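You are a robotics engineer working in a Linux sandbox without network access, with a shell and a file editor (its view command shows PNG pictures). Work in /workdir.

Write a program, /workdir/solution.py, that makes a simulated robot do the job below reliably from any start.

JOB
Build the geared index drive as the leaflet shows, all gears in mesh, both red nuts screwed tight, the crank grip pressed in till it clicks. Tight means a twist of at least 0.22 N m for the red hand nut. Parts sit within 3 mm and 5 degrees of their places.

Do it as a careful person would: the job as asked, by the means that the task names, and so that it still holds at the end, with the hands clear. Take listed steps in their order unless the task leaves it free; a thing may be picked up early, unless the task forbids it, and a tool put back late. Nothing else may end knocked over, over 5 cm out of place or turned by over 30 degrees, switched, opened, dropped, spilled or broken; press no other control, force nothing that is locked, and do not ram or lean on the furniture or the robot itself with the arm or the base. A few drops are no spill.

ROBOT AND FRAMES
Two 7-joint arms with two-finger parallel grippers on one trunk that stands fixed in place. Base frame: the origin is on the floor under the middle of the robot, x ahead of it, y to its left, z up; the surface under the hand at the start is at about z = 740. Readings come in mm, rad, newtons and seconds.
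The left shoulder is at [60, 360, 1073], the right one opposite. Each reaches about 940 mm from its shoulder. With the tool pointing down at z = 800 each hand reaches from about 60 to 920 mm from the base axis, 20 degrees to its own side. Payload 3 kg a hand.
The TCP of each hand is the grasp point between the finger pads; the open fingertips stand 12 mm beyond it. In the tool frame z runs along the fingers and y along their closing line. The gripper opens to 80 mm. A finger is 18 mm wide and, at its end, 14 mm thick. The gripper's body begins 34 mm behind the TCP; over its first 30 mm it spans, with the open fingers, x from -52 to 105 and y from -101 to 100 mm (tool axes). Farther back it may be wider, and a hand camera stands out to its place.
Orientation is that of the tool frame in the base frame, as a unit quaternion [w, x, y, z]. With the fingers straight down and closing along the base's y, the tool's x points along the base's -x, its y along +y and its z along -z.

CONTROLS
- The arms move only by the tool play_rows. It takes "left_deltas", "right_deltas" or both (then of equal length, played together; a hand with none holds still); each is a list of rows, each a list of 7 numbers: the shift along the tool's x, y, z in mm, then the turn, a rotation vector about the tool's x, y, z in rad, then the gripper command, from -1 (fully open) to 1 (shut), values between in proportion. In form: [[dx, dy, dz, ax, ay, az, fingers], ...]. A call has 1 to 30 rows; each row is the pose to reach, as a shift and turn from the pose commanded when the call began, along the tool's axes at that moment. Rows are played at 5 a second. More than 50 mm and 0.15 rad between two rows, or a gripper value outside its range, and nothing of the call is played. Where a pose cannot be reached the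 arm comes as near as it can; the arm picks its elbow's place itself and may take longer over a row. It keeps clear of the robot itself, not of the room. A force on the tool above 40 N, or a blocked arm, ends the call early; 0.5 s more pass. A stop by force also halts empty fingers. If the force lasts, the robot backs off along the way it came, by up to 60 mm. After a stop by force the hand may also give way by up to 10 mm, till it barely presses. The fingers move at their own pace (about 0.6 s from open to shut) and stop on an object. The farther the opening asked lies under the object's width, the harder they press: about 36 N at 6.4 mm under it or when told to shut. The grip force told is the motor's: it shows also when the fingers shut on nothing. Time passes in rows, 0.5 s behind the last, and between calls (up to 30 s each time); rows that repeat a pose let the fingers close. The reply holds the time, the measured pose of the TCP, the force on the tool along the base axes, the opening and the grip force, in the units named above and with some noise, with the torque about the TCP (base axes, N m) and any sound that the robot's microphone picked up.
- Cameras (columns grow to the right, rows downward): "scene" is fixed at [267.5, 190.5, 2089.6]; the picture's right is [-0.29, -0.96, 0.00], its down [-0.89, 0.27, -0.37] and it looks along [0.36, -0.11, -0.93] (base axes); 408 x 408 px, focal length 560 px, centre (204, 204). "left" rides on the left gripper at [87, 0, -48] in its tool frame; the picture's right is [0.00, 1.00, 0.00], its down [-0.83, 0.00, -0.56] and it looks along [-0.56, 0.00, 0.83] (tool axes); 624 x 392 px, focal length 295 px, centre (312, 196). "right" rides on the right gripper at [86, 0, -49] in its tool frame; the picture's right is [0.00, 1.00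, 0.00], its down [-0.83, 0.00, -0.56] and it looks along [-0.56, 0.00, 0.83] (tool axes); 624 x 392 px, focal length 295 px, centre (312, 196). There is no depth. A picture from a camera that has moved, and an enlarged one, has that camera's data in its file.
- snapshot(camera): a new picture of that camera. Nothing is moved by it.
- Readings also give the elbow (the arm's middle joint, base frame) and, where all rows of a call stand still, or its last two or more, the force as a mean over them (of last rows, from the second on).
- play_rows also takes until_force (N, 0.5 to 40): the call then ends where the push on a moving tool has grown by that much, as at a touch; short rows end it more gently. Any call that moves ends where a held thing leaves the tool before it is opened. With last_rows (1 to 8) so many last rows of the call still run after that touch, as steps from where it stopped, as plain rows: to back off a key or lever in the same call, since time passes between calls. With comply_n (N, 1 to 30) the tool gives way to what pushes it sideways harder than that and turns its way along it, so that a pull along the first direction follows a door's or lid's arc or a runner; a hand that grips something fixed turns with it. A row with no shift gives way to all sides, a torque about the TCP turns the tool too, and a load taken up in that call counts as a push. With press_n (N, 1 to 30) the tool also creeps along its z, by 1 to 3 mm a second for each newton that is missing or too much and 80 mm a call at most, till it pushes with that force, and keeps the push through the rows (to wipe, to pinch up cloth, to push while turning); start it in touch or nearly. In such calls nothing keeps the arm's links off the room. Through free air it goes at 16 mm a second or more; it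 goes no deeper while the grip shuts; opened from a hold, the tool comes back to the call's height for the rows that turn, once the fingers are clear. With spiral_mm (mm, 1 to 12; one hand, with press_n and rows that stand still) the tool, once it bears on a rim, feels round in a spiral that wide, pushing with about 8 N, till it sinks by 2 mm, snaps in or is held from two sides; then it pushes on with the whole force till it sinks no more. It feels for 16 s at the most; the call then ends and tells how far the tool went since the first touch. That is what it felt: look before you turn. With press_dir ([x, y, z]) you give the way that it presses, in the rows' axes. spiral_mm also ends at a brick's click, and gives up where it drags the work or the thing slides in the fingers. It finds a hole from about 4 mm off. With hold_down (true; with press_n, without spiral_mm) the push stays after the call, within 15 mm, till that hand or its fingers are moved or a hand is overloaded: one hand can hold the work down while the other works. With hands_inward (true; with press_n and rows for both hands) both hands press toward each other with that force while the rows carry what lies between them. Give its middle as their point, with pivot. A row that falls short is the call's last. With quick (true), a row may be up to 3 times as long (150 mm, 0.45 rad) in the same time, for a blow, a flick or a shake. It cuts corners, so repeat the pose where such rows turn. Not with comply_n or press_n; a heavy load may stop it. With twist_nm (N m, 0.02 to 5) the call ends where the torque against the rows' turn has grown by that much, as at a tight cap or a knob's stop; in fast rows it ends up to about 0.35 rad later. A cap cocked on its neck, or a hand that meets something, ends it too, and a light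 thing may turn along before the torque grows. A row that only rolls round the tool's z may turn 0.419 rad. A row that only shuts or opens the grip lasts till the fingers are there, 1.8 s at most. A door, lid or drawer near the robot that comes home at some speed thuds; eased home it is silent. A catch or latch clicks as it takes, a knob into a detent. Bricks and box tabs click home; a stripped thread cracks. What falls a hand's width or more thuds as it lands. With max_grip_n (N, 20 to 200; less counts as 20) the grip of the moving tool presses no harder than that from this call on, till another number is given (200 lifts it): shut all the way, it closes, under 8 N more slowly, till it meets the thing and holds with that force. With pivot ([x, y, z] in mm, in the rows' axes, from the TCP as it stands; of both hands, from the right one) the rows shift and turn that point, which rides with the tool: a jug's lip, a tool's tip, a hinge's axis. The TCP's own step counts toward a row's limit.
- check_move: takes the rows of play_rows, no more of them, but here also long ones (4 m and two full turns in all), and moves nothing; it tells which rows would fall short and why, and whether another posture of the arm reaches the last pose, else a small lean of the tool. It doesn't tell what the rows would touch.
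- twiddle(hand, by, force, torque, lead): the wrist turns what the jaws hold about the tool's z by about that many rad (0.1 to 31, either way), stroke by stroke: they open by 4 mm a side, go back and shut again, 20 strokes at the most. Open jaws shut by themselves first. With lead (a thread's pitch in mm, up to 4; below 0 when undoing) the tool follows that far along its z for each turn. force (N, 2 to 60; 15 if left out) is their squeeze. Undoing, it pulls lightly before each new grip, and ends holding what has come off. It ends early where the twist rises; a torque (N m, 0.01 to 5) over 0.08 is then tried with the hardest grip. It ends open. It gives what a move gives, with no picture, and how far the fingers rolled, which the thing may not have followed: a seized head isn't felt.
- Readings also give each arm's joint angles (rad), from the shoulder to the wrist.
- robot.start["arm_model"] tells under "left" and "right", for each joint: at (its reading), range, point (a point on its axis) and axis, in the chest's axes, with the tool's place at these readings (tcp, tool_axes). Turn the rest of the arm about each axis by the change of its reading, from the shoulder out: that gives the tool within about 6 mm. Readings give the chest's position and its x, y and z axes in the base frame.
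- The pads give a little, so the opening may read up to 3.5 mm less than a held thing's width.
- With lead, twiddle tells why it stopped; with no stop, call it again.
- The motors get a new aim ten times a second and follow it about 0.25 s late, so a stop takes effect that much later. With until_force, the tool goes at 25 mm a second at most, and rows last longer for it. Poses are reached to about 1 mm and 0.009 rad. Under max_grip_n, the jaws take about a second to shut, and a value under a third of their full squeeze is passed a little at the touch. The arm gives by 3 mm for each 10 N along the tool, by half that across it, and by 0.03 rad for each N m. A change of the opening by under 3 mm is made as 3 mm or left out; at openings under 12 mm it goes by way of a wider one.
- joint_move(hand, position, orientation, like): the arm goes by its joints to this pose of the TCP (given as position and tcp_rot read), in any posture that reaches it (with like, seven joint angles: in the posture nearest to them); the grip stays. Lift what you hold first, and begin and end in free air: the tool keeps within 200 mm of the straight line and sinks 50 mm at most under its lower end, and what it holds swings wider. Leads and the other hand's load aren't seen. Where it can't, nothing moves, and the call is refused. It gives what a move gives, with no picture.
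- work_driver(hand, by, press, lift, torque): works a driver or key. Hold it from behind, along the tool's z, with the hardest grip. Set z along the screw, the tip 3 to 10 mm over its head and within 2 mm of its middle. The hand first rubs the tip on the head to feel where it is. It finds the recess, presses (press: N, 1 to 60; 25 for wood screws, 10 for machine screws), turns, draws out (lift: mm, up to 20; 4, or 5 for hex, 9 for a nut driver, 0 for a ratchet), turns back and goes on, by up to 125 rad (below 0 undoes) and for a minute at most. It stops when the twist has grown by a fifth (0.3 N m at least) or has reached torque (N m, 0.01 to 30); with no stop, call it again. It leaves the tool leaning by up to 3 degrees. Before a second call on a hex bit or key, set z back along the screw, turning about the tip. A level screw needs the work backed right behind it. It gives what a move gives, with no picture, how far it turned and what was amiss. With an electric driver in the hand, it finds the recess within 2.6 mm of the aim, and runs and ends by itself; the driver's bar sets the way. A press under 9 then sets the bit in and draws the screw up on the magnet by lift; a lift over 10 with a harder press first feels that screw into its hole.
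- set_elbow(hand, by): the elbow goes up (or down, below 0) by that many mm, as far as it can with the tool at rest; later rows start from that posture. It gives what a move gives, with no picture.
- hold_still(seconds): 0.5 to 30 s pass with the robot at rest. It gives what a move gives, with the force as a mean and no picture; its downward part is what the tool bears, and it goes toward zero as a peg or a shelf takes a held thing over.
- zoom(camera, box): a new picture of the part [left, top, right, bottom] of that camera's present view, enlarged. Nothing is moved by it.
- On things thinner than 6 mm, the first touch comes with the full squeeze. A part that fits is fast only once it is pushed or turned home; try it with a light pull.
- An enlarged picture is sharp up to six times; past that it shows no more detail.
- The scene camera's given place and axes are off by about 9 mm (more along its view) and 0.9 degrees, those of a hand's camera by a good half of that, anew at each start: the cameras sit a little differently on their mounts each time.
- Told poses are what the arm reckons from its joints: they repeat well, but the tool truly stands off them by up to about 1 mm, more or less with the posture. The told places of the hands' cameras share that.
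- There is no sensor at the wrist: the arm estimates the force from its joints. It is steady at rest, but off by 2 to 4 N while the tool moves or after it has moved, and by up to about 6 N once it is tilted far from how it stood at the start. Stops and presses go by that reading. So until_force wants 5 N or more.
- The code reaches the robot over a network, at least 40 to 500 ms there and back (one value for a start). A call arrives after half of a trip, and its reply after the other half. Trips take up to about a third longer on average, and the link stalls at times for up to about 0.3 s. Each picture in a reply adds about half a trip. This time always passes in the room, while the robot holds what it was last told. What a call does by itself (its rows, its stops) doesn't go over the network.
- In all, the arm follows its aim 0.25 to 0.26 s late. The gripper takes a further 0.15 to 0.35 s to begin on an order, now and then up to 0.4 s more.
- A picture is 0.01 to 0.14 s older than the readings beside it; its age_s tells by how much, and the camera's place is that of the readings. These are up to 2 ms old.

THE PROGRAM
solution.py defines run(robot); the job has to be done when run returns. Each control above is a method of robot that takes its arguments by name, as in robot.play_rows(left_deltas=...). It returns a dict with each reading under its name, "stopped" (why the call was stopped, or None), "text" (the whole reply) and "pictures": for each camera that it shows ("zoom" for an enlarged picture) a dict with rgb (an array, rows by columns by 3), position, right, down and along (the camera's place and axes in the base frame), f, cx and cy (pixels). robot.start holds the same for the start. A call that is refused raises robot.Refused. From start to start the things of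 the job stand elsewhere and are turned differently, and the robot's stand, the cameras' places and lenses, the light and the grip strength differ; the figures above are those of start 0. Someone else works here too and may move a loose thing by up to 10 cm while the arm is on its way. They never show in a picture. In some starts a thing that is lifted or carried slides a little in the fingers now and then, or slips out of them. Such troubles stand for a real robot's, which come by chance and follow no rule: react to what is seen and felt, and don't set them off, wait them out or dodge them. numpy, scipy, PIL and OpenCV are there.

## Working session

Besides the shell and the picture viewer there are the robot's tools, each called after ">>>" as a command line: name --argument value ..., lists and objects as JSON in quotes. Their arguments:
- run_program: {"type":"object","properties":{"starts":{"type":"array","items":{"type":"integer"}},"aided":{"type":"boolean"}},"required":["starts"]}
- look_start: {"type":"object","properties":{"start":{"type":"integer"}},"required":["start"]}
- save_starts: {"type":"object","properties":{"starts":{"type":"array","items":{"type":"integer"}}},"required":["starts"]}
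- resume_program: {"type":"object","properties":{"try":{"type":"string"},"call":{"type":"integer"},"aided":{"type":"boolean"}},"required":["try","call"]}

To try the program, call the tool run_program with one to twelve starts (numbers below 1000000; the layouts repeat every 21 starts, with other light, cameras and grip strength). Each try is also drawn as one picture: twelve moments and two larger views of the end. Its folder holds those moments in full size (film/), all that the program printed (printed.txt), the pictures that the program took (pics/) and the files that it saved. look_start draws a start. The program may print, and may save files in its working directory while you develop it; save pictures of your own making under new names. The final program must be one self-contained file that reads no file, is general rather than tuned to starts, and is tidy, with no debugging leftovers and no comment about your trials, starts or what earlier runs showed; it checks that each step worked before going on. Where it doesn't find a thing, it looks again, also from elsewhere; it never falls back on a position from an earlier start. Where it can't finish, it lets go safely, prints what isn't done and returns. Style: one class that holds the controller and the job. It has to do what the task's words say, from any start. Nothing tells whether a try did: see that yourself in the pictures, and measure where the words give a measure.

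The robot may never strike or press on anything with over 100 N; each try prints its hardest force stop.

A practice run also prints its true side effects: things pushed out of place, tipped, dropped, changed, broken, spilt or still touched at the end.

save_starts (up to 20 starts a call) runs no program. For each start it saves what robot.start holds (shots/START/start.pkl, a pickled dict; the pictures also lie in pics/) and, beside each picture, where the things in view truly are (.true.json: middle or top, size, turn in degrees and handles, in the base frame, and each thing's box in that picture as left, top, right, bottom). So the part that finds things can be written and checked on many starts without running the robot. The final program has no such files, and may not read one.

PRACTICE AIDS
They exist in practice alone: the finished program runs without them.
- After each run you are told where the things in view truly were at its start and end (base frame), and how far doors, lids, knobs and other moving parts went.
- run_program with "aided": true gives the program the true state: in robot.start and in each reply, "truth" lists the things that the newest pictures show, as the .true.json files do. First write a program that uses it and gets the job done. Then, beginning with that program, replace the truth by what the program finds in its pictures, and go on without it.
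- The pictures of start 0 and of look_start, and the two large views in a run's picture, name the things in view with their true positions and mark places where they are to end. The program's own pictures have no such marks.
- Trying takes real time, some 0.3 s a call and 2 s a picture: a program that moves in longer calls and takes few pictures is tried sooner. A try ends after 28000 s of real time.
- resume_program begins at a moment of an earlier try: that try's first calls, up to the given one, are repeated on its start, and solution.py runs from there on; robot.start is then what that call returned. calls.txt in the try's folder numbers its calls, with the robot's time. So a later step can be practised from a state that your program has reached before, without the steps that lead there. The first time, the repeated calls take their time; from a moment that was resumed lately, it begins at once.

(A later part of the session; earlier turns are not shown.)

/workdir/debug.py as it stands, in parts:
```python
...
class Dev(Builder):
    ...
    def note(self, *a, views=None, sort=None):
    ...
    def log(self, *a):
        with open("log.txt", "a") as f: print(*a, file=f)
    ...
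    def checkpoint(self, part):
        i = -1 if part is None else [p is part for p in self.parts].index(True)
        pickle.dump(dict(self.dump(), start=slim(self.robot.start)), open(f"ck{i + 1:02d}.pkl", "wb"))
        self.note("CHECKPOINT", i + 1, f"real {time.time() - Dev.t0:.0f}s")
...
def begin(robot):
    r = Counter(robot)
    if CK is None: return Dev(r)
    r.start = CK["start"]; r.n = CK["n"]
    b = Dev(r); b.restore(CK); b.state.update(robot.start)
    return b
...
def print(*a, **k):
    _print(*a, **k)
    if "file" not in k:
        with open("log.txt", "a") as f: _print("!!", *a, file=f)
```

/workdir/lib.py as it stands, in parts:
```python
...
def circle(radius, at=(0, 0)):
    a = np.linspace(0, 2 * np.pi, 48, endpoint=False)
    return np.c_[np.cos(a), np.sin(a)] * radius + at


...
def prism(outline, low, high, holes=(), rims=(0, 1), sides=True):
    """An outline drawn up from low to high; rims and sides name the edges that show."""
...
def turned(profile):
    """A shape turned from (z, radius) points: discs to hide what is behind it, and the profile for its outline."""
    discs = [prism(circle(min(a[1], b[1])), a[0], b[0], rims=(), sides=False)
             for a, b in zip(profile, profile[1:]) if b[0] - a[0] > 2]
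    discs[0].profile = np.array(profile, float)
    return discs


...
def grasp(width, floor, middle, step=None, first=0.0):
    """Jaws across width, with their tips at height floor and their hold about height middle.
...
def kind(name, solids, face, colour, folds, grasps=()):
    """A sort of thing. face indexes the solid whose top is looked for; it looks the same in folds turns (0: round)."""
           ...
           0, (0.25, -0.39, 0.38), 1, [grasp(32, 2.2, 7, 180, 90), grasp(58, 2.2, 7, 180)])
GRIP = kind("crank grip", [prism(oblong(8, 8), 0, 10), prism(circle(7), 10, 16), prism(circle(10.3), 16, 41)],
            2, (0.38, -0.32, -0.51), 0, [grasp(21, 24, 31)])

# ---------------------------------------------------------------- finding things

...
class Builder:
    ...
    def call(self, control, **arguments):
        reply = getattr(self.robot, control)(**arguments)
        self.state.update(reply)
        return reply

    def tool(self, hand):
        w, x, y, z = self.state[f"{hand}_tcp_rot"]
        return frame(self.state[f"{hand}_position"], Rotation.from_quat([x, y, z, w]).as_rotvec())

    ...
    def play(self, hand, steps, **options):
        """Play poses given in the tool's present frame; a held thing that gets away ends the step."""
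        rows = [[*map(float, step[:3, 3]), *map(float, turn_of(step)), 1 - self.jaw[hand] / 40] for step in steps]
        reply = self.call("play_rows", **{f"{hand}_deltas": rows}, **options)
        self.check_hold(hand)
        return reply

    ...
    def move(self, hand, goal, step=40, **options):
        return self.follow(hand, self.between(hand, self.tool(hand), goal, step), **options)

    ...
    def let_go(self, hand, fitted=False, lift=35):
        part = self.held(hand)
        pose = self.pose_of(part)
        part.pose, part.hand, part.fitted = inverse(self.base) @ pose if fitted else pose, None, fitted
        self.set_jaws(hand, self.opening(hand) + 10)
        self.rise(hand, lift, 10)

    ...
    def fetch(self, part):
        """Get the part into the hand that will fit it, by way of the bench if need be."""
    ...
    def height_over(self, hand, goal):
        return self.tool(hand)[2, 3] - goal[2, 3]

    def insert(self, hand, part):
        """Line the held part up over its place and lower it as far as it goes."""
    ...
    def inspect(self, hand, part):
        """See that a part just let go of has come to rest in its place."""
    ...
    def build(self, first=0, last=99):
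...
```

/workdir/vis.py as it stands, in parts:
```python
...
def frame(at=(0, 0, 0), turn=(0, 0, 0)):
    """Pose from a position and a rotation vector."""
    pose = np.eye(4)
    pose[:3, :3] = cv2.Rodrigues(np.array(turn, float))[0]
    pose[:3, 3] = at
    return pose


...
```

```bash
cd /workdir && cat debug.py main_dev.py build.py devtools.py lg.sh mont.py; ls runs; ls runs/010_start0 | head -50
```

```text
import pickle, time, base64, zlib, traceback
np.set_printoptions(suppress=True, precision=2, linewidth=250)
def _fmt(a):
    if isinstance(a, np.ndarray) and a.shape == (4, 4):
        return f"<{a[0,3]:.1f} {a[1,3]:.1f} {a[2,3]:.1f} yaw {np.degrees(yaw_of(a)):.1f} lean {np.degrees(lean_of(a)):.1f}>"
    if isinstance(a, (float, np.floating)): return f"{a:.2f}"
    return str(a).replace("np.float64", "").replace("np.float32", "").replace("array", "")
class Dev(Builder):
    count = 0; calls = 0; t0 = time.time(); out = []
    def note(self, *a, views=None, sort=None):
        tag = ""
        if views:
            Dev.count += 1
            pose = next(x for x in a if isinstance(x, np.ndarray) and x.shape == (4, 4))
            v = views[0]; img = v.image.clip(0, 255).astype(np.uint8).copy()
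            for p in visible_edges(v, sort.solids, pose)[1]:
                cv2.circle(img, tuple(int(t) for t in np.round(p * 16)), 10, (255, 0, 255), -1, cv2.LINE_AA, 4)
            tag = f"o{Dev.count:03d}"
            cv2.imwrite(f"{tag}_{a[0]}_{sort.name.replace(' ', '_')}.jpg", img[..., ::-1])
            pickle.dump(dict(tag=a[0], sort=sort.name, pose=pose, views=[dict(image=cv2.imencode('.png', w.image.clip(0,255).round().astype(np.uint8))[1], told=w.told, pose=w.pose, f=w.f, centre=w.centre, size=w.size, tool=w.tool) for w in views],
                             width=dict(left=self.opening('left'), right=self.opening('right')), state=self.dump()), open(f"{tag}.pkl", "wb"))
        self.log(f"[{self.robot.n} {self.state['clock']:.0f}s]", tag, *map(_fmt, a))
    def log(self, *a):
        with open("log.txt", "a") as f: print(*a, file=f)
    def dump(self):
        ps = [dict((k, v) for k, v in vars(p).items() if k not in ("sort", "mate", "pin", "level")) for p in self.parts + [self.board]]
        return dict(parts=ps, n=self.robot.n, **{k: getattr(self, k) for k in KEEP})
    def checkpoint(self, part):
        i = -1 if part is None else [p is part for p in self.parts].index(True)
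        pickle.dump(dict(self.dump(), start=slim(self.robot.start)), open(f"ck{i + 1:02d}.pkl", "wb"))
        self.note("CHECKPOINT", i + 1, f"real {time.time() - Dev.t0:.0f}s")
    def restore(self, d):
        for k in KEEP:
            if k in d: setattr(self, k, d[k])
        for p, q in zip(self.parts + [self.board], d["parts"]): vars(p).update(q)
KEEP = ("jaw", "mount", "lens", "base", "bench", "leaflet", "arms")
def slim(start):
    return {**start, "pictures": {h: {**p, "rgb": np.zeros_like(p["rgb"])} for h, p in start["pictures"].items() if h != "scene"}}
def begin(robot):
    r = Counter(robot)
    if CK is None: return Dev(r)
    r.start = CK["start"]; r.n = CK["n"]
    b = Dev(r); b.restore(CK); b.state.update(robot.start)
    return b
class Counter:
    def __init__(s, robot): s.r = robot; s.n = 0; s.start = robot.start; s.Refused = robot.Refused
    def __getattr__(s, k):
        f = getattr(s.r, k)
        def g(**kw):
            s.n += 1
            r = f(**kw)
            h = kw.get("hand") or kw.get("camera") or ("left" if "left_deltas" in kw else "right")
            if h in SIDE and h + "_position" in r:
                rows = kw.get(h + "_deltas")
                with open("trace.txt", "a") as o: print(s.n, k, h, r["clock"], r[h + "_position"], "F", r[h + "_contact_force"], "M", r[h + "_moment"], "w", r[h + "_gripper_width"], r[h + "_finger_force"], "q", r[h + "_joint angles"], (len(rows), np.round(rows[-1], 2).tolist()) if rows else "", {a: b for a, b in kw.items() if "deltas" not in a}, (r["stopped"] or "")[:70], file=o)
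            extra = [l for l in r["text"].split("\n") if l != r["stopped"] and not l.startswith(("stops so far", "clock", "left_", "right_", "chest", "left joints", "right joints", "taken")) and "f, cx and cy" not in l]
            if extra or r["stopped"]:
                with open("log.txt", "a") as o: print(f"   <{s.n} {k}>", r["stopped"], extra, file=o)
            return r
        return g
_print = print
def print(*a, **k):
    _print(*a, **k)
    if "file" not in k:
        with open("log.txt", "a") as f: _print("!!", *a, file=f)
def run(robot):
    b = begin(robot)
    try:
        b.build(12, 13)
        p = b.parts[13]
        hand = b.fetch(p); b.checkpoint(p)
        b.travel("left", tool_pose((600, 100, 900), -np.pi / 2))
        pts = apply(b.pose_of(p), p.sort.cloud)
        out = [(b.look("left", pts), b.pose_of(p))]
        for tilt, d in ((38, 190), (55, 190)):
            tool = tool_pose((0, 0, 0), np.pi / 2, np.radians(tilt))
            cam = tool @ b.lens["right"] @ b.mount["right"]
            b.jaw["right"] = 80.0
            b.travel("right", frame(pts.mean(0) - d * cam[:3, 2] - cam[:3, 3]) @ tool)
            out.append((b.look("right", pts), b.pose_of(p)))
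        pickle.dump(out, open("grip.pkl", "wb"))
        b.park("right")
        b.build(13)
    except Exception:
        print(traceback.format_exc())
import sys,os,pickle,base64,zlib
# build.py [final] | build.py [ckpt.pkl]
final=len(sys.argv)>1 and sys.argv[1]=='final'
src=''.join(open(f).read() for f in ('vis.py','parts.py','job.py'))
clean=''.join(l for l in src.splitlines(True) if '#DBG' not in l)
open('lib.py','w').write(src)
if final: src=clean
else:
    src+='\n\n'+open('debug.py').read()
    if len(sys.argv)>1:
        d=pickle.load(open(sys.argv[1],'rb')); print('resume at call',d['n'])
        if 'start' not in d:
            import numpy as np
            st=pickle.load(open('shots/0/start.pkl','rb')); d['start']={**st,'pictures':{h:{**p,'rgb':np.zeros_like(p['rgb'])} for h,p in st['pictures'].items() if h!='scene'}}
        b=pickle.dumps(d)
        src+=f"\nCK = pickle.loads(zlib.decompress(base64.b64decode({base64.b64encode(zlib.compress(b))!r})))\n"
    else: src+="\nCK = None\n"
    src+=open('main_dev.py').read()
open('solution.py','w').write(src)
from lib import *
import pickle
from PIL import Image
np.set_printoptions(suppress=True,precision=3,linewidth=200)
def overlay(view,solids,pose,sc=1,img=None,col=(255,0,255)):
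    if img is None:
        img=cv2.resize(view.image.clip(0,255).astype(np.uint8),None,fx=sc,fy=sc,interpolation=cv2.INTER_CUBIC)
    _,px,n,_=visible_edges(view,solids,pose)
    for p in (px+.5)*sc-.5:
        cv2.circle(img,tuple(np.round(p*16).astype(int)),10,col,-1,cv2.LINE_AA,4)
    return img
def montage(ims,cols,fn):
    w=max(m.shape[1] for m in ims);h=max(m.shape[0] for m in ims)
    o=np.zeros((h*((len(ims)+cols-1)//cols),w*cols,3),np.uint8)
    for k,m in enumerate(ims): o[(k//cols)*h:(k//cols)*h+m.shape[0],(k%cols)*w:(k%cols)*w+m.shape[1]]=m
    Image.fromarray(o).save(fn)
def back(view,px,z):
    d=view.pose[:3,:3]@np.r_[(np.array(px)-view.centre)/view.f,1]; o=view.pose[:3,3]
    return o+d*(z-o[2])/d[2]
SORTS={k.name:k for k in (BASE,BOARD,WHITE_SPACER,BLUE_SPACER,MIDDLE_GEAR,CRANK_GEAR,PINION,INDEX_GEAR,PILLAR,BRIDGE,NUT,ARM,GRIP)}
def load_obs(fn):
    d=pickle.load(open(fn,'rb')); vs=[]
    for w in d['views']:
        v=SimpleNamespace(**w); v.image=cv2.imdecode(w['image'],1).astype(np.float32); v.blockers=[]; vs.append(v)
    d['views']=vs; d['sort']=SORTS[d['sort']]
    return d
def P(a): return f"<{a[0,3]:.2f} {a[1,3]:.2f} {a[2,3]:.2f} yaw {np.degrees(yaw_of(a)):.2f} lean {np.degrees(lean_of(a)):.2f}>"
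def fit_shape(make, p0, sp, obs, reaches=(3,2,1,.6,.5), pose_sp=(1,1,.15,0,0,.03)):
    """obs: list of (views, pose). make(p)->solids with a constant number of edge samples locally"""
    p=np.array(p0,float); sp=np.array(sp,float); poses=[o[1].copy() for o in obs]; ps=np.array(pose_sp,float)
    X=np.zeros((len(obs),6)); z=np.zeros(len(p))
    for reach in reaches:
        rows=[];ms=[];ws=[];sc=[]
        sol=make(p); alt=[make(p+d) for d in np.diag(np.full(len(p),.05))]
        for k,(vs,P0) in enumerate(obs):
            pose=P0@frame(X[k,:3]*ps[:3],X[k,3:]*ps[3:])
            for v in vs:
                pts,px,n,_=visible_edges(v,sol,pose)
                if len(pts)<8: continue
                eye=apply(inverse(pose),v.pose[:3,3]); per=v.f/np.median(apply(inverse(v.pose),apply(pose,pts))[:,2])
                w=int(np.clip(round(reach*per),2,60)); off,wt=nearest_edges(v,px,n,w)
                J=np.zeros((len(pts),len(p)+6*len(obs)))
                from scipy.spatial import cKDTree
                for j,a in enumerate(alt):
                    q,_=edges_of(a,eye,0.03); i=cKDTree(q).query(pts)[1]
                    q0,_=edges_of(sol,eye,0.03); i0=cKDTree(q0).query(pts)[1]
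                    J[:,j]=((project(v,apply(pose,q[i]))-project(v,apply(pose,q0[i0])))*n).sum(1)/.05*sp[j]
                for j in range(6):
                    d=np.zeros(6); d[j]=1e-3*ps[j]
                    J[:,len(p)+6*k+j]=((project(v,apply(pose@frame(d[:3],d[3:]),pts))-px)*n).sum(1)*1e3
                rows.append(J);ms.append(off);ws.append(wt);sc.append(np.full(len(pts),.3*w))
        J=np.vstack(rows);m=np.concatenate(ms);wt=np.concatenate(ws);s=np.concatenate(sc)
        cur=np.r_[z,X.ravel()]; st=np.zeros(J.shape[1])
        for _ in range(6):
            w=wt/(1+((m-J@st)/s)**2)**2/(2*s)**2
            st=np.linalg.solve((J.T*w)@J+np.eye(len(st)),J.T@(w*m)-cur)
        cur+=st; z=cur[:len(p)]; X=cur[len(p):].reshape(-1,6); p=np.array(p0)+z*sp
        print(reach,p.round(2),np.mean((np.abs(m-J@st)<1.6*s)*np.minimum(1,2*wt)).round(2))
    return p,[o[1]@frame(X[k,:3]*ps[:3],X[k,3:]*ps[3:]) for k,o in enumerate(obs)]
import json
def load_pic(fn):
    j=json.load(open(fn[:-4]+'.json')); 
    p=dict(j); p['rgb']=np.array(Image.open(fn).convert('RGB'))
    return p
def builder_from(state,width=None,start=0):
    s0=pickle.load(open(f'shots/{start}/start.pkl','rb'))
    b=Builder(SimpleNamespace(start=s0)); b.note=lambda *a,**k:None
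    for k,v in state.items():
        if k not in('parts','n'): setattr(b,k,v)
    for p,q in zip(b.parts+[b.board],state['parts']): vars(p).update(q)
    return b
def screen_obs(d,but):
    b=builder_from(d['state'])
    for v in d['views']:
        h=min(SIDE,key=lambda h:norm((v.told@b.mount[h]-v.pose).ravel())); v.fingers=finger_solids(d['width'][h])
    if but=='own': but=min((p for p in b.parts if p.sort is d['sort'] and p.pose is not None),key=lambda p:norm((d['views'][0].tool@p.pose if p.hand else b.pose_of(p))[:3,3]-d['pose'][:3,3]))
    b.screened(d['views'],but); return b
#!/bin/sh
sed 's/; the commanded pose now lies on the row.s line, as far along as the tool got//g; s/the force on the tool changed by as much as was asked/TOUCH/g' "$@" | cut -c1-${W:-260}
import sys
from PIL import Image, ImageDraw
out=sys.argv[1]; cols=int(sys.argv[2]); sc=float(sys.argv[3]); fs=sys.argv[4:]
ims=[Image.open(f).convert('RGB') for f in fs]
ims=[m.resize((int(m.width*sc),int(m.height*sc)),Image.LANCZOS) if sc!=1 else m for m in ims]
w=max(m.width for m in ims);h=max(m.height for m in ims)
o=Image.new('RGB',(w*cols,h*((len(ims)+cols-1)//cols)))
for i,m in enumerate(ims):
    ImageDraw.Draw(m).text((3,3),fs[i].split('/')[-1],fill=(255,255,0))
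    o.paste(m,((i%cols)*w,(i//cols)*h))
o.save(out)
001_start0
003_start0
004_start0
005_start0
006_start0
007_start0
008_start0
009_start0
010_start0
calls.txt
ck13.pkl
ck14.pkl
film
film.png
grip.pkl
log.txt
o001.pkl
o001_relocate_crank_arm.jpg
o002.pkl
o002_fitted_crank_gear.jpg
o003.pkl
o003_hold_crank_arm.jpg
o004.pkl
o004_fitted_crank_arm.jpg
o005.pkl
o005_relocate_crank_grip.jpg
o006.pkl
o006_fitted_crank_arm.jpg
o007.pkl
o007_hold_crank_grip.jpg
o008.pkl
o008_fitted_crank_grip.jpg
pics
printed.txt
solution.py
trace.txt
```

```bash
cd /workdir && ./lg.sh runs/010_start0/log.txt; tail -12 runs/010_start0/trace.txt | cut -c1-260; cat runs/010_start0/printed.txt; ls start0 start0/pics shots | head -60
```

```text
[314 487s]  direct crank arm 11.05 left 12 3.18
[317 494s] o001 relocate crank arm 0.88 <848.2 400.7 738.9 yaw -86.8 lean 0.0>
[324 503s]  gripped 57.40 36.00 [1.9, 0.6, -1.1]
[328 514s] o002 fitted crank gear 0.88 <685.5 151.2 764.9 yaw 104.7 lean 0.0> local <-81.5 -43.4 8.0 yaw -165.4 lean 0.0>
[330 515s] o003 hold crank arm 0.90 <680.8 163.1 822.0 yaw 104.9 lean 0.2> moved [-0.91 -0.3   0.79] [-0.02 -0.01  0.03] width 57.40
[334 520s]  lined up [-0.38 -0.15 14.5 ] [-0.19 -0.02  0.06] short 0
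[335 522s]  lowered [ 0.12 -0.15 -0.5 ] None [1.3, 0.2, 0.9] [-0.1, -0.06, -0.11]
[338 524s] o004 fitted crank arm 0.72 <681.7 163.4 792.6 yaw 102.5 lean 0.0> local <-93.7 -47.2 35.7 yaw -167.5 lean 0.0>
[338 524s]  CHECKPOINT 13 real 54s
[338 524s]  direct crank grip 0.13 left 0 15.00
[341 531s] o005 relocate crank grip 0.60 <681.3 453.9 748.1 yaw 0.0 lean 0.0>
[346 538s]  gripped 19.80 36.30 [1.2, 1.2, -1.1]
[347 540s]  CHECKPOINT 14 real 68s
[356 557s] o006 fitted crank arm 0.71 <682.1 164.0 792.8 yaw 105.3 lean 0.0> local <-94.3 -46.8 36.0 yaw -164.8 lean 0.0>
[358 559s] o007 hold crank grip 0.43 <679.1 179.4 822.4 yaw -29.4 lean 2.1> moved [-1.47 -0.27  0.5 ] [-0.27 -2.04 -0.  ] width 19.80
[363 565s]  lined up [ 0.43 -1.22 13.43] [ 0.4   0.24 -0.02] short 0
   <364 play_rows> stopped in row 6 (left hand): TOUCH []
[364 567s]  lowered [1.43 0.18 5.63] stopped in row 6 (left hand): TOUCH [1.0, 0.7, 0.4] [-0.09, 0.14, -0.09]
[365 570s]  pressed <680.3 181.1 829.0 yaw 165.4 lean 178.5> -1.97 [-3.4, 6.0, 24.3]
[368 574s] o008 fitted crank grip 0.29 <680.5 181.1 793.1 yaw -29.5 lean 0.0> local <-111.4 -48.4 36.2 yaw 60.4 lean 0.0>
!! crank grip: the crank grip isn't seated
354 play_rows right 554.1 [531.6, -360.3, 983.1] F [1.8, 1.9, -1.0] M [-0.23, 0.06, 0.04] w 79.2 0.0 q [-0.035, -0.105, 0.035, 2.436, 0.005, 0.812, -0.005] (15, [165.59, 63.74, -330.46, 0.75, 0.75, 1.43, -1.0]) {} 
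355 play_rows left 557.4 [677.9, 179.5, 860.9] F [1.0, 0.5, -0.4] M [-0.21, 0.1, -0.1] w 19.8 36.1 q [0.182, 0.56, 0.108, 1.85, -0.084, 0.733, 0.028] (10, [80.01, 78.26, 37.38, 0.0, -0.01, -1.27, 1.0]) {} 
357 play_rows left 559.0 [677.8, 179.2, 857.9] F [0.3, 1.4, 0.0] M [-0.32, 0.09, 0.01] w 19.8 35.9 q [0.192, 0.565, 0.098, 1.852, -0.077, 0.728, 0.077] (1, [0.3, 0.38, 3.45, 0.0, 0.0, -0.05, 1.0]) {} 
359 play_rows left 561.1 [677.2, 181.2, 848.4] F [1.0, 0.8, -0.6] M [-0.13, 0.11, 0.04] w 19.8 36.2 q [0.185, 0.592, 0.103, 1.822, -0.068, 0.764, 0.065] (1, [0.45, 1.17, 8.93, 0.01, 0.04, 0.0, 1.0]) {} 
360 play_rows left 562.1 [678.3, 180.7, 844.7] F [1.0, 0.3, -0.1] M [-0.02, 0.03, 0.0] w 19.8 36.8 q [0.187, 0.602, 0.101, 1.817, -0.07, 0.757, 0.066] (1, [-0.8, -0.59, 4.41, 0.0, 0.0, 0.0, 1.0]) {} 
361 play_rows left 563.2 [677.8, 179.7, 843.5] F [1.1, 0.4, -0.4] M [-0.01, 0.04, 0.01] w 19.8 36.1 q [0.188, 0.604, 0.101, 1.817, -0.07, 0.757, 0.068] (1, [0.51, -0.42, 0.75, 0.0, 0.0, 0.0, 1.0]) {} 
362 play_rows left 564.1 [677.3, 181.7, 843.6] F [1.4, 0.4, -0.5] M [-0.01, 0.1, -0.07] w 19.8 35.7 q [0.178, 0.602, 0.108, 1.822, -0.063, 0.754, 0.049] (1, [0.32, 0.66, -0.47, 0.0, 0.0, 0.0, 1.0]) {} 
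363 play_rows left 565.1 [678.1, 179.2, 844.4] F [1.5, -0.1, -0.6] M [0.02, 0.28, -0.06] w 19.8 35.9 q [0.192, 0.606, 0.099, 1.81, -0.073, 0.77, 0.072] (1, [-0.68, -1.14, -0.37, -0.01, 0.0, -0.01, 1.0]) {} 
364 play_rows left 567.2 [679.1, 180.6, 836.6] F [1.0, 0.7, 0.4] M [-0.09, 0.14, -0.09] w 19.8 36.0 q [0.192, 0.621, 0.098, 1.806, -0.075, 0.756, 0.07] (6, [-0.58, 0.05, 14.42, -0.0, -0.0, 0.0, 1.0]) {'until_force': 9} stopped in row 6 (left hand): the force o
365 play_rows left 569.9 [680.3, 181.1, 829.0] F [-3.4, 6.0, 24.3] M [-0.29, -0.07, -0.04] w 19.8 35.9 q [0.188, 0.637, 0.098, 1.808, -0.073, 0.728, 0.068] (10, [0.0, 0.0, 0.0, 0.0, 0.0, 0.0, 1.0]) {'press_n': 25} 
366 play_rows left 572.2 [680.5, 180.8, 829.2] F [0.0, -0.1, -1.6] M [-0.13, -0.2, 0.0] w 29.8 0.0 q [0.188, 0.635, 0.098, 1.81, -0.073, 0.726, 0.068] (1, [0.0, 0.0, 0.0, 0.0, 0.0, 0.0, 0.26]) {} 
367 play_rows left 573.8 [677.8, 179.5, 850.3] F [1.2, 1.4, -1.7] M [-0.36, 0.06, -0.07] w 29.8 0.0 q [0.188, 0.592, 0.103, 1.819, -0.068, 0.77, 0.07] (4, [0.88, -0.32, -34.99, 0.0, -0.0, -0.0, 0.26]) {} 
crank grip: the crank grip isn't seated
shots:
0
1
10
11
2
3
4
5
6
7
8
9

start0:
pics

start0/pics:
000_left.json
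000_left.png
000_right.json
000_right.png
000_scene.json
000_scene.png
```

View /workdir/runs/010_start0/film.png

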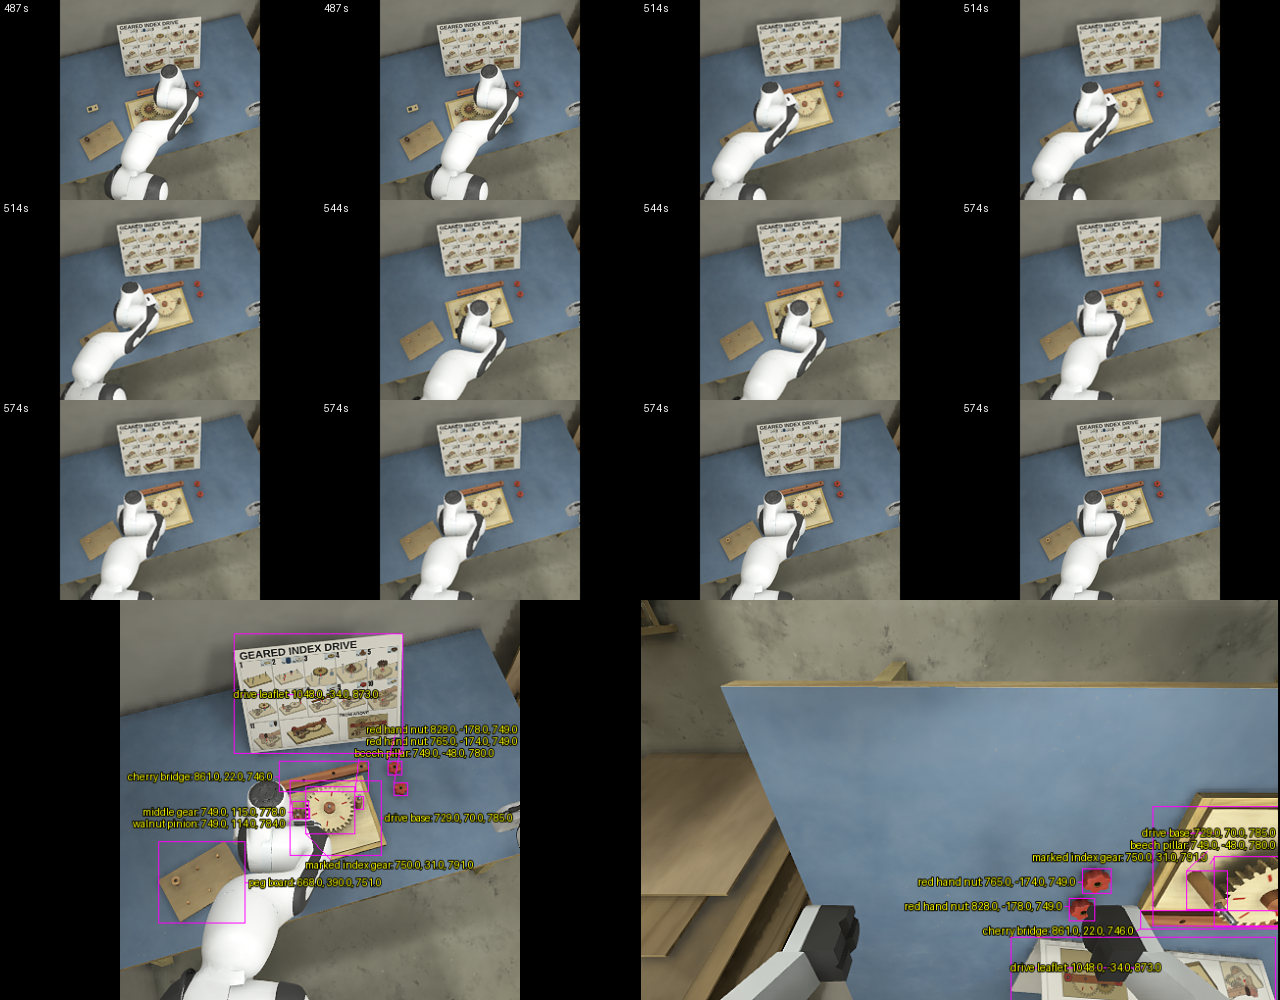

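```bash
cd /workdir && python3 - <<'E'
s=open('parts.py').read()
old=s[s.index('GRIP = kind('):s.index('# ---------------------------------------------------------------- finding things')]
new='''GRIP = kind("crank grip", turned([(0, 0), (0, 3.1), (0.8, 3.9), (10, 3.9), (10, 8), (13.9, 8), (19.1, 10.45),
                                  (38.9, 10.45), (40.5, 9.3), (42, 6.2), (42, 0)])
            + [prism(circle(10.4), 39.9, 40, rims=(), sides=False)], -1, (0.38, -0.32, -0.51), 0, [grasp(21, 24, 31)])


'''
open('parts.py','w').write(s.replace(old,new))
E
cat > main_dev.py <<'E'
def truth(b, hand, names=("crank grip", "crank arm", "crank gear")):
    r = b.robot.snapshot(camera=hand)
    b.log("TRUTH", [t for t in r.get("truth", []) if any(n in str(t) for n in ("grip", "crank"))])
def run(robot):
    b = begin(robot)
    try:
        b.build(12, 13)
        p = b.parts[13]
        truth(b, "left")
        hand = b.fetch(p); b.checkpoint(p)
        goal, short = b.insert(hand, p)
        truth(b, hand)
        b.checkpoint(b.parts[0])
        r = b.play(hand, [np.eye(4)] * 5, press_n=28, spiral_mm=3)
        b.log(r["text"]); b.note("pressed", b.tool(hand), b.height_over(hand, goal))
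        truth(b, hand)
        b.let_go(hand, True)
        truth(b, hand)
        b.inspect(hand, p)
    except Exception:
        print(traceback.format_exc())
E
python3 build.py runs/006_start0/ck09.pkl; python3 -c "
import lib; print(lib.GRIP.height, lib.GRIP.radius, len(lib.GRIP.solids))"; cat shots/0/pics/000_scene.true.json | head -c 1500
```

```text
resume at call 314
40 10.427625747843406 5
{"time_s": 0.0, "things": [{"name": "short white spacer", "centre": [655.0, 321.0, 753.0], "size": [24.0, 24.0, 8.0], "yaw": -73.0, "tilt": 0, "foot_top_z": [749.0, 757.0], "box": [107, 278, 118, 288]}, {"name": "short white spacer", "centre": [637.0, 378.0, 753.0], "size": [24.0, 24.0, 8.0], "yaw": -73.0, "tilt": 0, "foot_top_z": [749.0, 757.0], "box": [86, 291, 96, 301]}, {"name": "tall blue spacer", "centre": [620.0, 436.0, 759.0], "size": [24.0, 24.0, 21.0], "yaw": -73.0, "tilt": 0, "foot_top_z": [749.0, 770.0], "box": [63, 303, 75, 314]}, {"name": "middle gear", "centre": [644.0, -158.0, 752.0], "size": [103.0, 103.0, 24.0], "yaw": -103.0, "tilt": 0, "foot_top_z": [740.0, 764.0], "box": [275, 217, 316, 256]}, {"name": "crank gear", "centre": [895.0, 293.0, 760.0], "size": [55.0, 55.0, 40.0], "yaw": -98.0, "tilt": 0, "foot_top_z": [740.0, 780.0], "box": [93, 185, 114, 206]}, {"name": "walnut pinion", "centre": [648.0, -308.0, 746.0], "size": [55.0, 55.0, 12.0], "yaw": -109.0, "tilt": 0, "foot_top_z": [740.0, 752.0], "box": [338, 209, 361, 231]}, {"name": "marked index gear", "centre": [796.0, -334.0, 752.0], "size": [127.0, 127.0, 24.0], "yaw": -88.0, "tilt": 0, "foot_top_z": [740.0, 763.0], "box": [314, 146, 360, 187]}, {"name": "beech pillar", "centre": [717.0, 339.0, 771.0], "size": [20.0, 20.0, 45.0], "yaw": -73.0, "tilt": 0, "foot_top_z": [749.0, 794.0], "box": [93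, 253, 104, 266]}, {"name": "beech pillar", "centre": [700.0, 397.0, 771.0], "size": [20.0, 20.0, 45.0],
```

>>> resume_program --try "006_start0" --call 314 --aided true

```text
start 0: the program ran to its end; ended at 570 s after 51 calls; force stops 0; side effects: none; picture: runs/011_start0/film.png
truly, at the start (base frame, mm): short white spacer middle [655.0, 321.0, 753.0], turned -73.0 degrees; short white spacer middle [637.0, 378.0, 753.0], turned -73.0 degrees; tall blue spacer middle [620.0, 436.0, 759.0], turned -73.0 degrees; middle gear middle [644.0, -158.0, 752.0], turned -103.0 degrees; crank gear middle [895.0, 293.0, 760.0], turned -98.0 degrees; walnut pinion middle [648.0, -308.0, 746.0], turned -109.0 degrees; marked index gear middle [796.0, -334.0, 752.0], turned -88.0 degrees; beech pillar middle [717.0, 339.0, 771.0], turned -73.0 degrees; beech pillar middle [700.0, 397.0, 771.0], turned -73.0 degrees; cherry bridge middle [861.0, 22.0, 746.0], turned -91.0 degrees; crank arm middle [848.0, 401.0, 746.0], turned -87.0 degrees; red hand nut middle [765.0, -174.0, 749.0], turned -60.0 degrees; red hand nut middle [828.0, -178.0, 749.0], turned -69.0 degrees; crank grip middle [683.0, 454.0, 771.0], turned -73.0 degrees; drive base middle [730.0, 70.0, 785.0], turned -90.0 degrees; peg board middle [668.0, 390.0, 751.0], turned -73.0 degrees
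truly, at the end (base frame, mm): middle gear middle [750.0, 114.0, 778.0], turned 178.0 degrees; crank gear middle [687.0, 150.0, 786.0], turned -69.0 degrees; walnut pinion middle [749.0, 114.0, 784.0], turned -91.0 degrees; marked index gear middle [750.0, 30.0, 791.0], turned -84.0 degrees; beech pillar middle [749.0, 181.0, 780.0], turned -83.0 degrees; beech pillar middle [749.0, -49.0, 780.0], turned -160.0 degrees; cherry bridge middle [861.0, 22.0, 746.0], turned -91.0 degrees; crank arm middle [682.0, 162.0, 801.0], turned 111.0 degrees; red hand nut middle [765.0, -174.0, 749.0], turned -60.0 degrees; red hand nut middle [828.0, -178.0, 749.0], turned -69.0 degrees; crank grip middle [674.0, 180.0, 815.0], turned -103.0 degrees; drive base middle [729.0, 69.0, 785.0], turned -90.0 degrees; peg board middle [668.0, 390.0, 751.0], turned -73.0 degrees; drive leaflet middle [1048.0, -34.0, 873.0], turned -99.0 degrees
Traceback (most recent call last):
  File "solution.py", line 1427, in run
    b.inspect(hand, p)
    ~~~~~~~~~^^^^^^^^^
  File "solution.py", line 1294, in inspect
    raise RuntimeError(f"the {part.sort.name} isn't seated")
RuntimeError: the crank grip isn't seated
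```

```bash
cd /workdir && W=900 ./lg.sh runs/011_start0/log.txt; tail -12 runs/011_start0/trace.txt | cut -c1-260; ls runs/011_start0 runs/011_start0/pics
```

```text
[314 487s]  direct crank arm 11.05 left 12 3.18
[317 494s] o001 relocate crank arm 0.88 <848.0 400.7 738.8 yaw -86.7 lean 0.0>
[324 503s]  gripped 57.40 35.90 [1.1, 1.0, 0.0]
[328 514s] o002 fitted crank gear 0.90 <685.5 150.9 765.0 yaw 104.7 lean 0.0> local <-81.2 -43.4 8.1 yaw -165.3 lean 0.0>
[330 515s] o003 hold crank arm 0.80 <681.0 163.3 821.4 yaw 104.6 lean 0.3> moved [-0.91  0.05  1.  ] [ 0.09 -0.01  0.31] width 57.40
[335 520s]  lined up [ 0.46 -0.32 15.11] [-0.17  0.07 -0.42] short 0
[336 522s]  lowered [ 0.26  0.08 -0.99] None [0.9, 1.4, -0.5] [-0.22, -0.08, -0.1]
[339 525s] o004 fitted crank arm 0.56 <681.8 163.5 792.6 yaw 100.8 lean 0.0> local <-93.8 -47.1 35.7 yaw -169.3 lean 0.0>
[339 525s]  CHECKPOINT 13 real 56s
TRUTH [{'name': 'crank gear', 'centre': [687.0, 151.0, 786.0], 'size': [55.0, 55.0, 40.0], 'yaw': -75.0, 'tilt': 0, 'foot_top_z': [766.0, 806.0]}, {'name': 'crank arm', 'centre': [683.0, 164.0, 800.0], 'size': [58.0, 32.0, 12.0], 'yaw': 105.0, 'tilt': 4, 'foot_top_z': [792.0, 808.0]}, {'name': 'crank grip', 'centre': [683.0, 454.0, 771.0], 'size': [21.0, 21.0, 42.0], 'yaw': -73.0, 'tilt': 0, 'foot_top_z': [750.0, 792.0]}]
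[340 525s]  direct crank grip 0.16 left 0 15.00
[343 533s] o005 relocate crank grip 0.84 <682.7 454.0 748.5 yaw 0.0 lean 0.0>
[350 541s]  gripped 19.60 35.60 [0.8, 1.5, -0.2]
[351 543s]  CHECKPOINT 14 real 73s
[353 546s] o006 fitted crank arm 0.60 <681.8 163.9 793.1 yaw 104.8 lean 0.0> local <-94.2 -47.1 36.2 yaw -165.3 lean 0.0>
[355 548s] o007 hold crank grip 0.85 <678.0 179.5 822.7 yaw -30.0 lean 1.0> moved [-0.02 -1.13 -0.18] [-0.68 -0.43  0.  ] width 19.60
[357 550s]  lined up [ 0.31 -0.05 12.96] [ 0.08  0.04 -0.01] short 0
[358 552s]  lowered [ 0.21 -0.35  0.06] None [0.7, -0.5, 1.2] [-0.1, 0.06, 0.06]
TRUTH [{'name': 'crank gear', 'centre': [687.0, 151.0, 786.0], 'size': [55.0, 55.0, 40.0], 'yaw': -73.0, 'tilt': 1, 'foot_top_z': [765.0, 806.0]}, {'name': 'crank arm', 'centre': [683.0, 164.0, 800.0], 'size': [58.0, 32.0, 12.0], 'yaw': 107.0, 'tilt': 2, 'foot_top_z': [792.0, 807.0]}, {'name': 'crank grip', 'centre': [678.0, 180.0, 817.0], 'size': [21.0, 21.0, 42.0], 'yaw': -103.0, 'tilt': 1, 'foot_top_z': [796.0, 839.0]}]
[359 552s]  CHECKPOINT 1 real 91s
   <360 play_rows> stopped in row 5 (left hand): it sank and bears again, or is held from two sides; the commanded pose is now the measured one ['the left tool went since the first touch: [-5.9, 2.8, -5.2]', 'heard: snap']
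clock: 564.9
left_position: [672.6, 183.5, 825.4]
left_tcp_rot: [0.017, 0.134, 0.989, -0.056]
left_contact_force: [-0.4, -0.3, 4.2]
left_mean force: [0.28, 1.25, 10.08]
left_moment: [-0.09, 0.17, -0.12]
left_gripper_width: 19.8
left_finger_force: 35.9
left_joint angles: [0.106, 0.604, 0.166, 1.911, 0.024, 0.588, -0.047]
left_elbow: [304.0, 319.9, 1287.0]
right_position: [529.5, -359.3, 983.7]
right_tcp_rot: [-0.004, 0.0, 1.0, -0.001]
right_contact_force: [1.1, -0.1, -0.1]
right_mean force: [1.88, -0.06, 0.17]
right_moment: [-0.06, 0.0, -0.01]
right_gripper_width: 39.3
right_finger_force: 0.0
right_joint angles: [0.143, -0.11, -0.141, 2.44, -0.023, 0.817, 0.017]
right_elbow: [108.0, -365.0, 1396.3]
left joints allow a turn about the tool's z of: [4.189, -2.618]
the left tool went since the first touch: [-5.9, 2.8, -5.2]
chest position: [-0.3, -0.1, 1072.9]
chest axes: [[1.0, -0.0001, 0.0001], [0.0001, 1.0, 0.0], [-0.0001, 0.0, 1.0]]
heard: snap
stopped in row 5 (left hand): it sank and bears again, or is held from two sides; the commanded pose is now the measured one
[360 565s]  pressed <672.6 183.5 825.4 yaw 164.7 lean 173.3> -6.04
TRUTH [{'name': 'crank gear', 'centre': [687.0, 150.0, 786.0], 'size': [55.0, 55.0, 40.0], 'yaw': -69.0, 'tilt': 1, 'foot_top_z': [765.0, 806.0]}, {'name': 'crank arm', 'centre': [683.0, 163.0, 800.0], 'size': [58.0, 32.0, 12.0], 'yaw': 111.0, 'tilt': 13, 'foot_top_z': [787.0, 813.0]}, {'name': 'crank grip', 'centre': [674.0, 181.0, 813.0], 'size': [21.0, 21.0, 42.0], 'yaw': -103.0, 'tilt': 13, 'foot_top_z': [789.0, 836.0]}]
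TRUTH [{'name': 'crank gear', 'centre': [687.0, 150.0, 786.0], 'size': [55.0, 55.0, 40.0], 'yaw': -69.0, 'tilt': 1, 'foot_top_z': [766.0, 806.0]}, {'name': 'crank arm', 'centre': [682.0, 162.0, 801.0], 'size': [58.0, 32.0, 12.0], 'yaw': 111.0, 'tilt': 9, 'foot_top_z': [790.0, 812.0]}, {'name': 'crank grip', 'centre': [674.0, 180.0, 815.0], 'size': [21.0, 21.0, 42.0], 'yaw': -103.0, 'tilt': 9, 'foot_top_z': [792.0, 838.0]}]
[365 569s] o008 fitted crank grip 0.43 <673.7 180.0 793.3 yaw -30.3 lean 0.0> local <-110.3 -55.2 36.4 yaw 59.6 lean 0.0>
!! Traceback (most recent call last):
  File "solution.py", line 1427, in run
    b.inspect(hand, p)
    ~~~~~~~~~^^^^^^^^^
  File "solution.py", line 1294, in inspect
    raise RuntimeError(f"the {part.sort.name} isn't seated")
RuntimeError: the crank grip isn't seated

348 play_rows left 538.8 [683.1, 454.1, 787.0] F [-0.1, 1.6, -1.1] M [-0.29, 0.02, -0.02] w 35.3 0.0 q [-0.087, 0.674, -0.063, 1.885, 0.07, 0.583, 0.07] (1, [-0.34, -0.67, -0.54, -0.0, -0.0, 0.0, 0.12]) {} 
349 play_rows left 539.9 [682.7, 452.7, 785.2] F [0.8, 1.3, -0.2] M [-0.21, 0.16, 0.11] w 35.3 0.0 q [-0.086, 0.677, -0.063, 1.887, 0.072, 0.579, 0.07] (2, [0.4, 0.05, 2.46, -0.0, 0.0, 0.0, 0.12]) {'until_force': 6} 
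350 play_rows left 541.2 [682.7, 452.8, 785.3] F [0.8, 1.5, -0.2] M [-0.21, 0.16, 0.11] w 19.6 35.6 q [-0.086, 0.675, -0.063, 1.887, 0.072, 0.579, 0.07] (1, [0.0, 0.0, 0.0, 0.0, 0.0, 0.0, 1.0]) {} 
351 play_rows left 542.8 [682.4, 453.6, 815.5] F [0.9, 0.0, 1.1] M [-0.01, 0.06, -0.01] w 19.6 36.4 q [-0.082, 0.611, -0.068, 1.902, 0.066, 0.628, 0.073] (4, [-0.06, -0.01, -30.0, -0.0, 0.0, -0.0, 1.0]) {} 
352 play_rows left 546.1 [677.5, 179.0, 861.2] F [1.3, 0.4, 0.0] M [-0.14, 0.14, 0.0] w 19.6 35.8 q [0.192, 0.56, 0.101, 1.848, -0.084, 0.74, 0.005] (10, [75.57, -263.86, -46.21, 0.0, 0.0, 0.6, 1.0]) {} 
354 play_rows left 547.6 [677.8, 179.0, 858.8] F [0.5, 0.0, 0.2] M [-0.09, 0.09, -0.03] w 19.6 36.5 q [0.202, 0.56, 0.087, 1.857, -0.072, 0.721, 0.068] (1, [0.72, 0.07, 2.58, 0.0, -0.01, -0.07, 1.0]) {} 
356 play_rows left 549.0 [676.8, 181.1, 848.9] F [0.3, -0.2, 0.8] M [-0.07, 0.0, 0.03] w 19.6 36.6 q [0.19, 0.581, 0.096, 1.848, -0.061, 0.723, 0.051] (1, [0.83, 1.62, 9.35, 0.01, 0.01, 0.0, 1.0]) {} 
357 play_rows left 549.9 [677.8, 180.7, 844.4] F [0.5, -0.8, 1.0] M [0.02, 0.12, -0.07] w 19.6 35.5 q [0.192, 0.592, 0.094, 1.843, -0.061, 0.717, 0.051] (1, [-0.78, -0.11, 4.45, 0.0, -0.0, -0.0, 1.0]) {} 
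358 play_rows left 551.8 [677.7, 180.4, 831.5] F [0.7, -0.5, 1.2] M [-0.1, 0.06, 0.06] w 19.6 36.2 q [0.194, 0.616, 0.093, 1.84, -0.063, 0.695, 0.052] (6, [-0.09, 0.15, 13.96, 0.0, 0.0, 0.0, 1.0]) {'until_force': 9} 
360 play_rows left 564.9 [672.6, 183.5, 825.4] F [-0.4, -0.3, 4.2] M [-0.09, 0.17, -0.12] w 19.8 35.9 q [0.106, 0.604, 0.166, 1.911, 0.024, 0.588, -0.047] (5, [0.0, 0.0, 0.0, 0.0, 0.0, 0.0, 1.0]) {'press_n': 28, 'spiral_mm': 3} stopped in row 5 (left hand): it
362 play_rows left 567.5 [672.6, 183.4, 825.6] F [0.9, 0.1, -0.9] M [0.0, 0.17, -0.05] w 29.6 0.1 q [0.108, 0.604, 0.164, 1.909, 0.021, 0.588, -0.044] (1, [0.0, 0.0, 0.0, 0.0, 0.0, 0.0, 0.26]) {} 
363 play_rows left 569.0 [672.5, 183.1, 858.2] F [0.3, 1.1, -0.9] M [-0.21, -0.02, -0.2] w 29.6 0.1 q [0.103, 0.539, 0.169, 1.918, 0.028, 0.646, -0.042] (4, [-1.61, -3.59, -34.78, -0.0, 0.0, -0.0, 0.26]) {} 
runs/011_start0:
calls.txt
ck01.pkl
ck13.pkl
ck14.pkl
film
film.png
log.txt
o001.pkl
o001_relocate_crank_arm.jpg
o002.pkl
o002_fitted_crank_gear.jpg
o003.pkl
o003_hold_crank_arm.jpg
o004.pkl
o004_fitted_crank_arm.jpg
o005.pkl
o005_relocate_crank_grip.jpg
o006.pkl
o006_fitted_crank_arm.jpg
o007.pkl
o007_hold_crank_grip.jpg
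o008.pkl
o008_fitted_crank_grip.jpg
pics
printed.txt
solution.py
trace.txt

runs/011_start0/pics:
355_zoom.json
355_zoom.png
358_zoom.json
358_zoom.png
370_zoom.json
370_zoom.png
372_zoom.json
372_zoom.png
381_zoom.json
381_zoom.png
382_left.json
382_left.png
385_zoom.json
385_zoom.png
396_zoom.json
396_zoom.png
398_zoom.json
398_zoom.png
402_left.json
402_left.png
404_left.json
404_left.png
407_left.json
407_left.png
408_zoom.json
408_zoom.png
```

```bash
cd /workdir && cat > main_dev.py <<'E'
def truth(b, hand, names=("crank grip", "crank arm", "crank gear")):
    r = b.robot.snapshot(camera=hand)
    b.log("TRUTH", [(t["name"], t["centre"], t["yaw"], t["tilt"], t["foot_top_z"]) for t in r.get("truth", []) if any(n in t["name"] for n in names)])
def run(robot):
    b = begin(robot)
    try:
        p = b.parts[13]; hand = p.hand
        goal = b.tool(hand)
        for k in range(22):
            r = b.play(hand, [frame((0, 0, 0.8))] * 3)
            b.note("step", k, b.tool(hand), b.height_over(hand, goal), r[f"{hand}_contact_force"], r.get(f"{hand}_mean force"), r[f"{hand}_moment"], r.get("heard"))
            if k % 2 or "snap" in r["text"]: truth(b, hand)
            if "snap" in r["text"] or r["stopped"] or r[f"{hand}_contact_force"][2] > 33: break
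        b.log(list(r.keys()))
        b.checkpoint(b.parts[0])
        b.move(hand, goal, 2)
        b.note("back", b.tool(hand), b.state[f"{hand}_contact_force"], b.state[f"{hand}_moment"])
        truth(b, hand)
        b.let_go(hand, True)
        truth(b, hand)
        b.call("hold_still", seconds=10)
        truth(b, hand)
        b.inspect(hand, p)
    except Exception:
        print(traceback.format_exc())
E
python3 build.py runs/011_start0/ck01.pkl; tail -15 runs/011_start0/calls.txt | cut -c1-100
```

```text
resume at call 359
351 542.8 s play_rows
352 546.1 s play_rows
353 546.3 s zoom
354 547.6 s play_rows
355 547.8 s zoom
356 549.0 s play_rows
357 549.9 s play_rows
358 551.8 s play_rows
359 552.1 s snapshot
360 564.9 s play_rows
361 565.2 s snapshot
362 567.5 s play_rows
363 569.0 s play_rows
364 569.3 s snapshot
365 569.7 s zoom
```

>>> resume_program --try "011_start0" --call 359 --aided true

```text
start 0: the program ran to its end; ended at 604 s after 41 calls; force stops 0; side effects: none; picture: runs/012_start0/film.png
truly, at the start (base frame, mm): short white spacer middle [655.0, 321.0, 753.0], turned -73.0 degrees; short white spacer middle [637.0, 378.0, 753.0], turned -73.0 degrees; tall blue spacer middle [620.0, 436.0, 759.0], turned -73.0 degrees; middle gear middle [644.0, -158.0, 752.0], turned -103.0 degrees; crank gear middle [895.0, 293.0, 760.0], turned -98.0 degrees; walnut pinion middle [648.0, -308.0, 746.0], turned -109.0 degrees; marked index gear middle [796.0, -334.0, 752.0], turned -88.0 degrees; beech pillar middle [717.0, 339.0, 771.0], turned -73.0 degrees; beech pillar middle [700.0, 397.0, 771.0], turned -73.0 degrees; cherry bridge middle [861.0, 22.0, 746.0], turned -91.0 degrees; crank arm middle [848.0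, 401.0, 746.0], turned -87.0 degrees; red hand nut middle [765.0, -174.0, 749.0], turned -60.0 degrees; red hand nut middle [828.0, -178.0, 749.0], turned -69.0 degrees; crank grip middle [683.0, 454.0, 771.0], turned -73.0 degrees; drive base middle [730.0, 70.0, 785.0], turned -90.0 degrees; peg board middle [668.0, 390.0, 751.0], turned -73.0 degrees
truly, at the end (base frame, mm): middle gear middle [749.0, 114.0, 778.0], turned 180.0 degrees; crank gear middle [687.0, 150.0, 786.0], turned -76.0 degrees; walnut pinion middle [749.0, 114.0, 784.0], turned -90.0 degrees; marked index gear middle [750.0, 30.0, 791.0], turned -84.0 degrees; beech pillar middle [749.0, 182.0, 780.0], turned -83.0 degrees; beech pillar middle [749.0, -48.0, 780.0], turned -160.0 degrees; cherry bridge middle [861.0, 22.0, 746.0], turned -91.0 degrees; crank arm middle [684.0, 163.0, 800.0], turned 104.0 degrees; red hand nut middle [765.0, -174.0, 749.0], turned -60.0 degrees; red hand nut middle [828.0, -178.0, 749.0], turned -69.0 degrees; crank grip middle [679.0, 181.0, 815.0], turned -102.0 degrees; drive base middle [729.0, 69.0, 785.0], turned -90.0 degrees; peg board middle [668.0, 390.0, 751.0], turned -73.0 degrees; drive leaflet middle [1048.0, -34.0, 873.0], turned -99.0 degrees
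```

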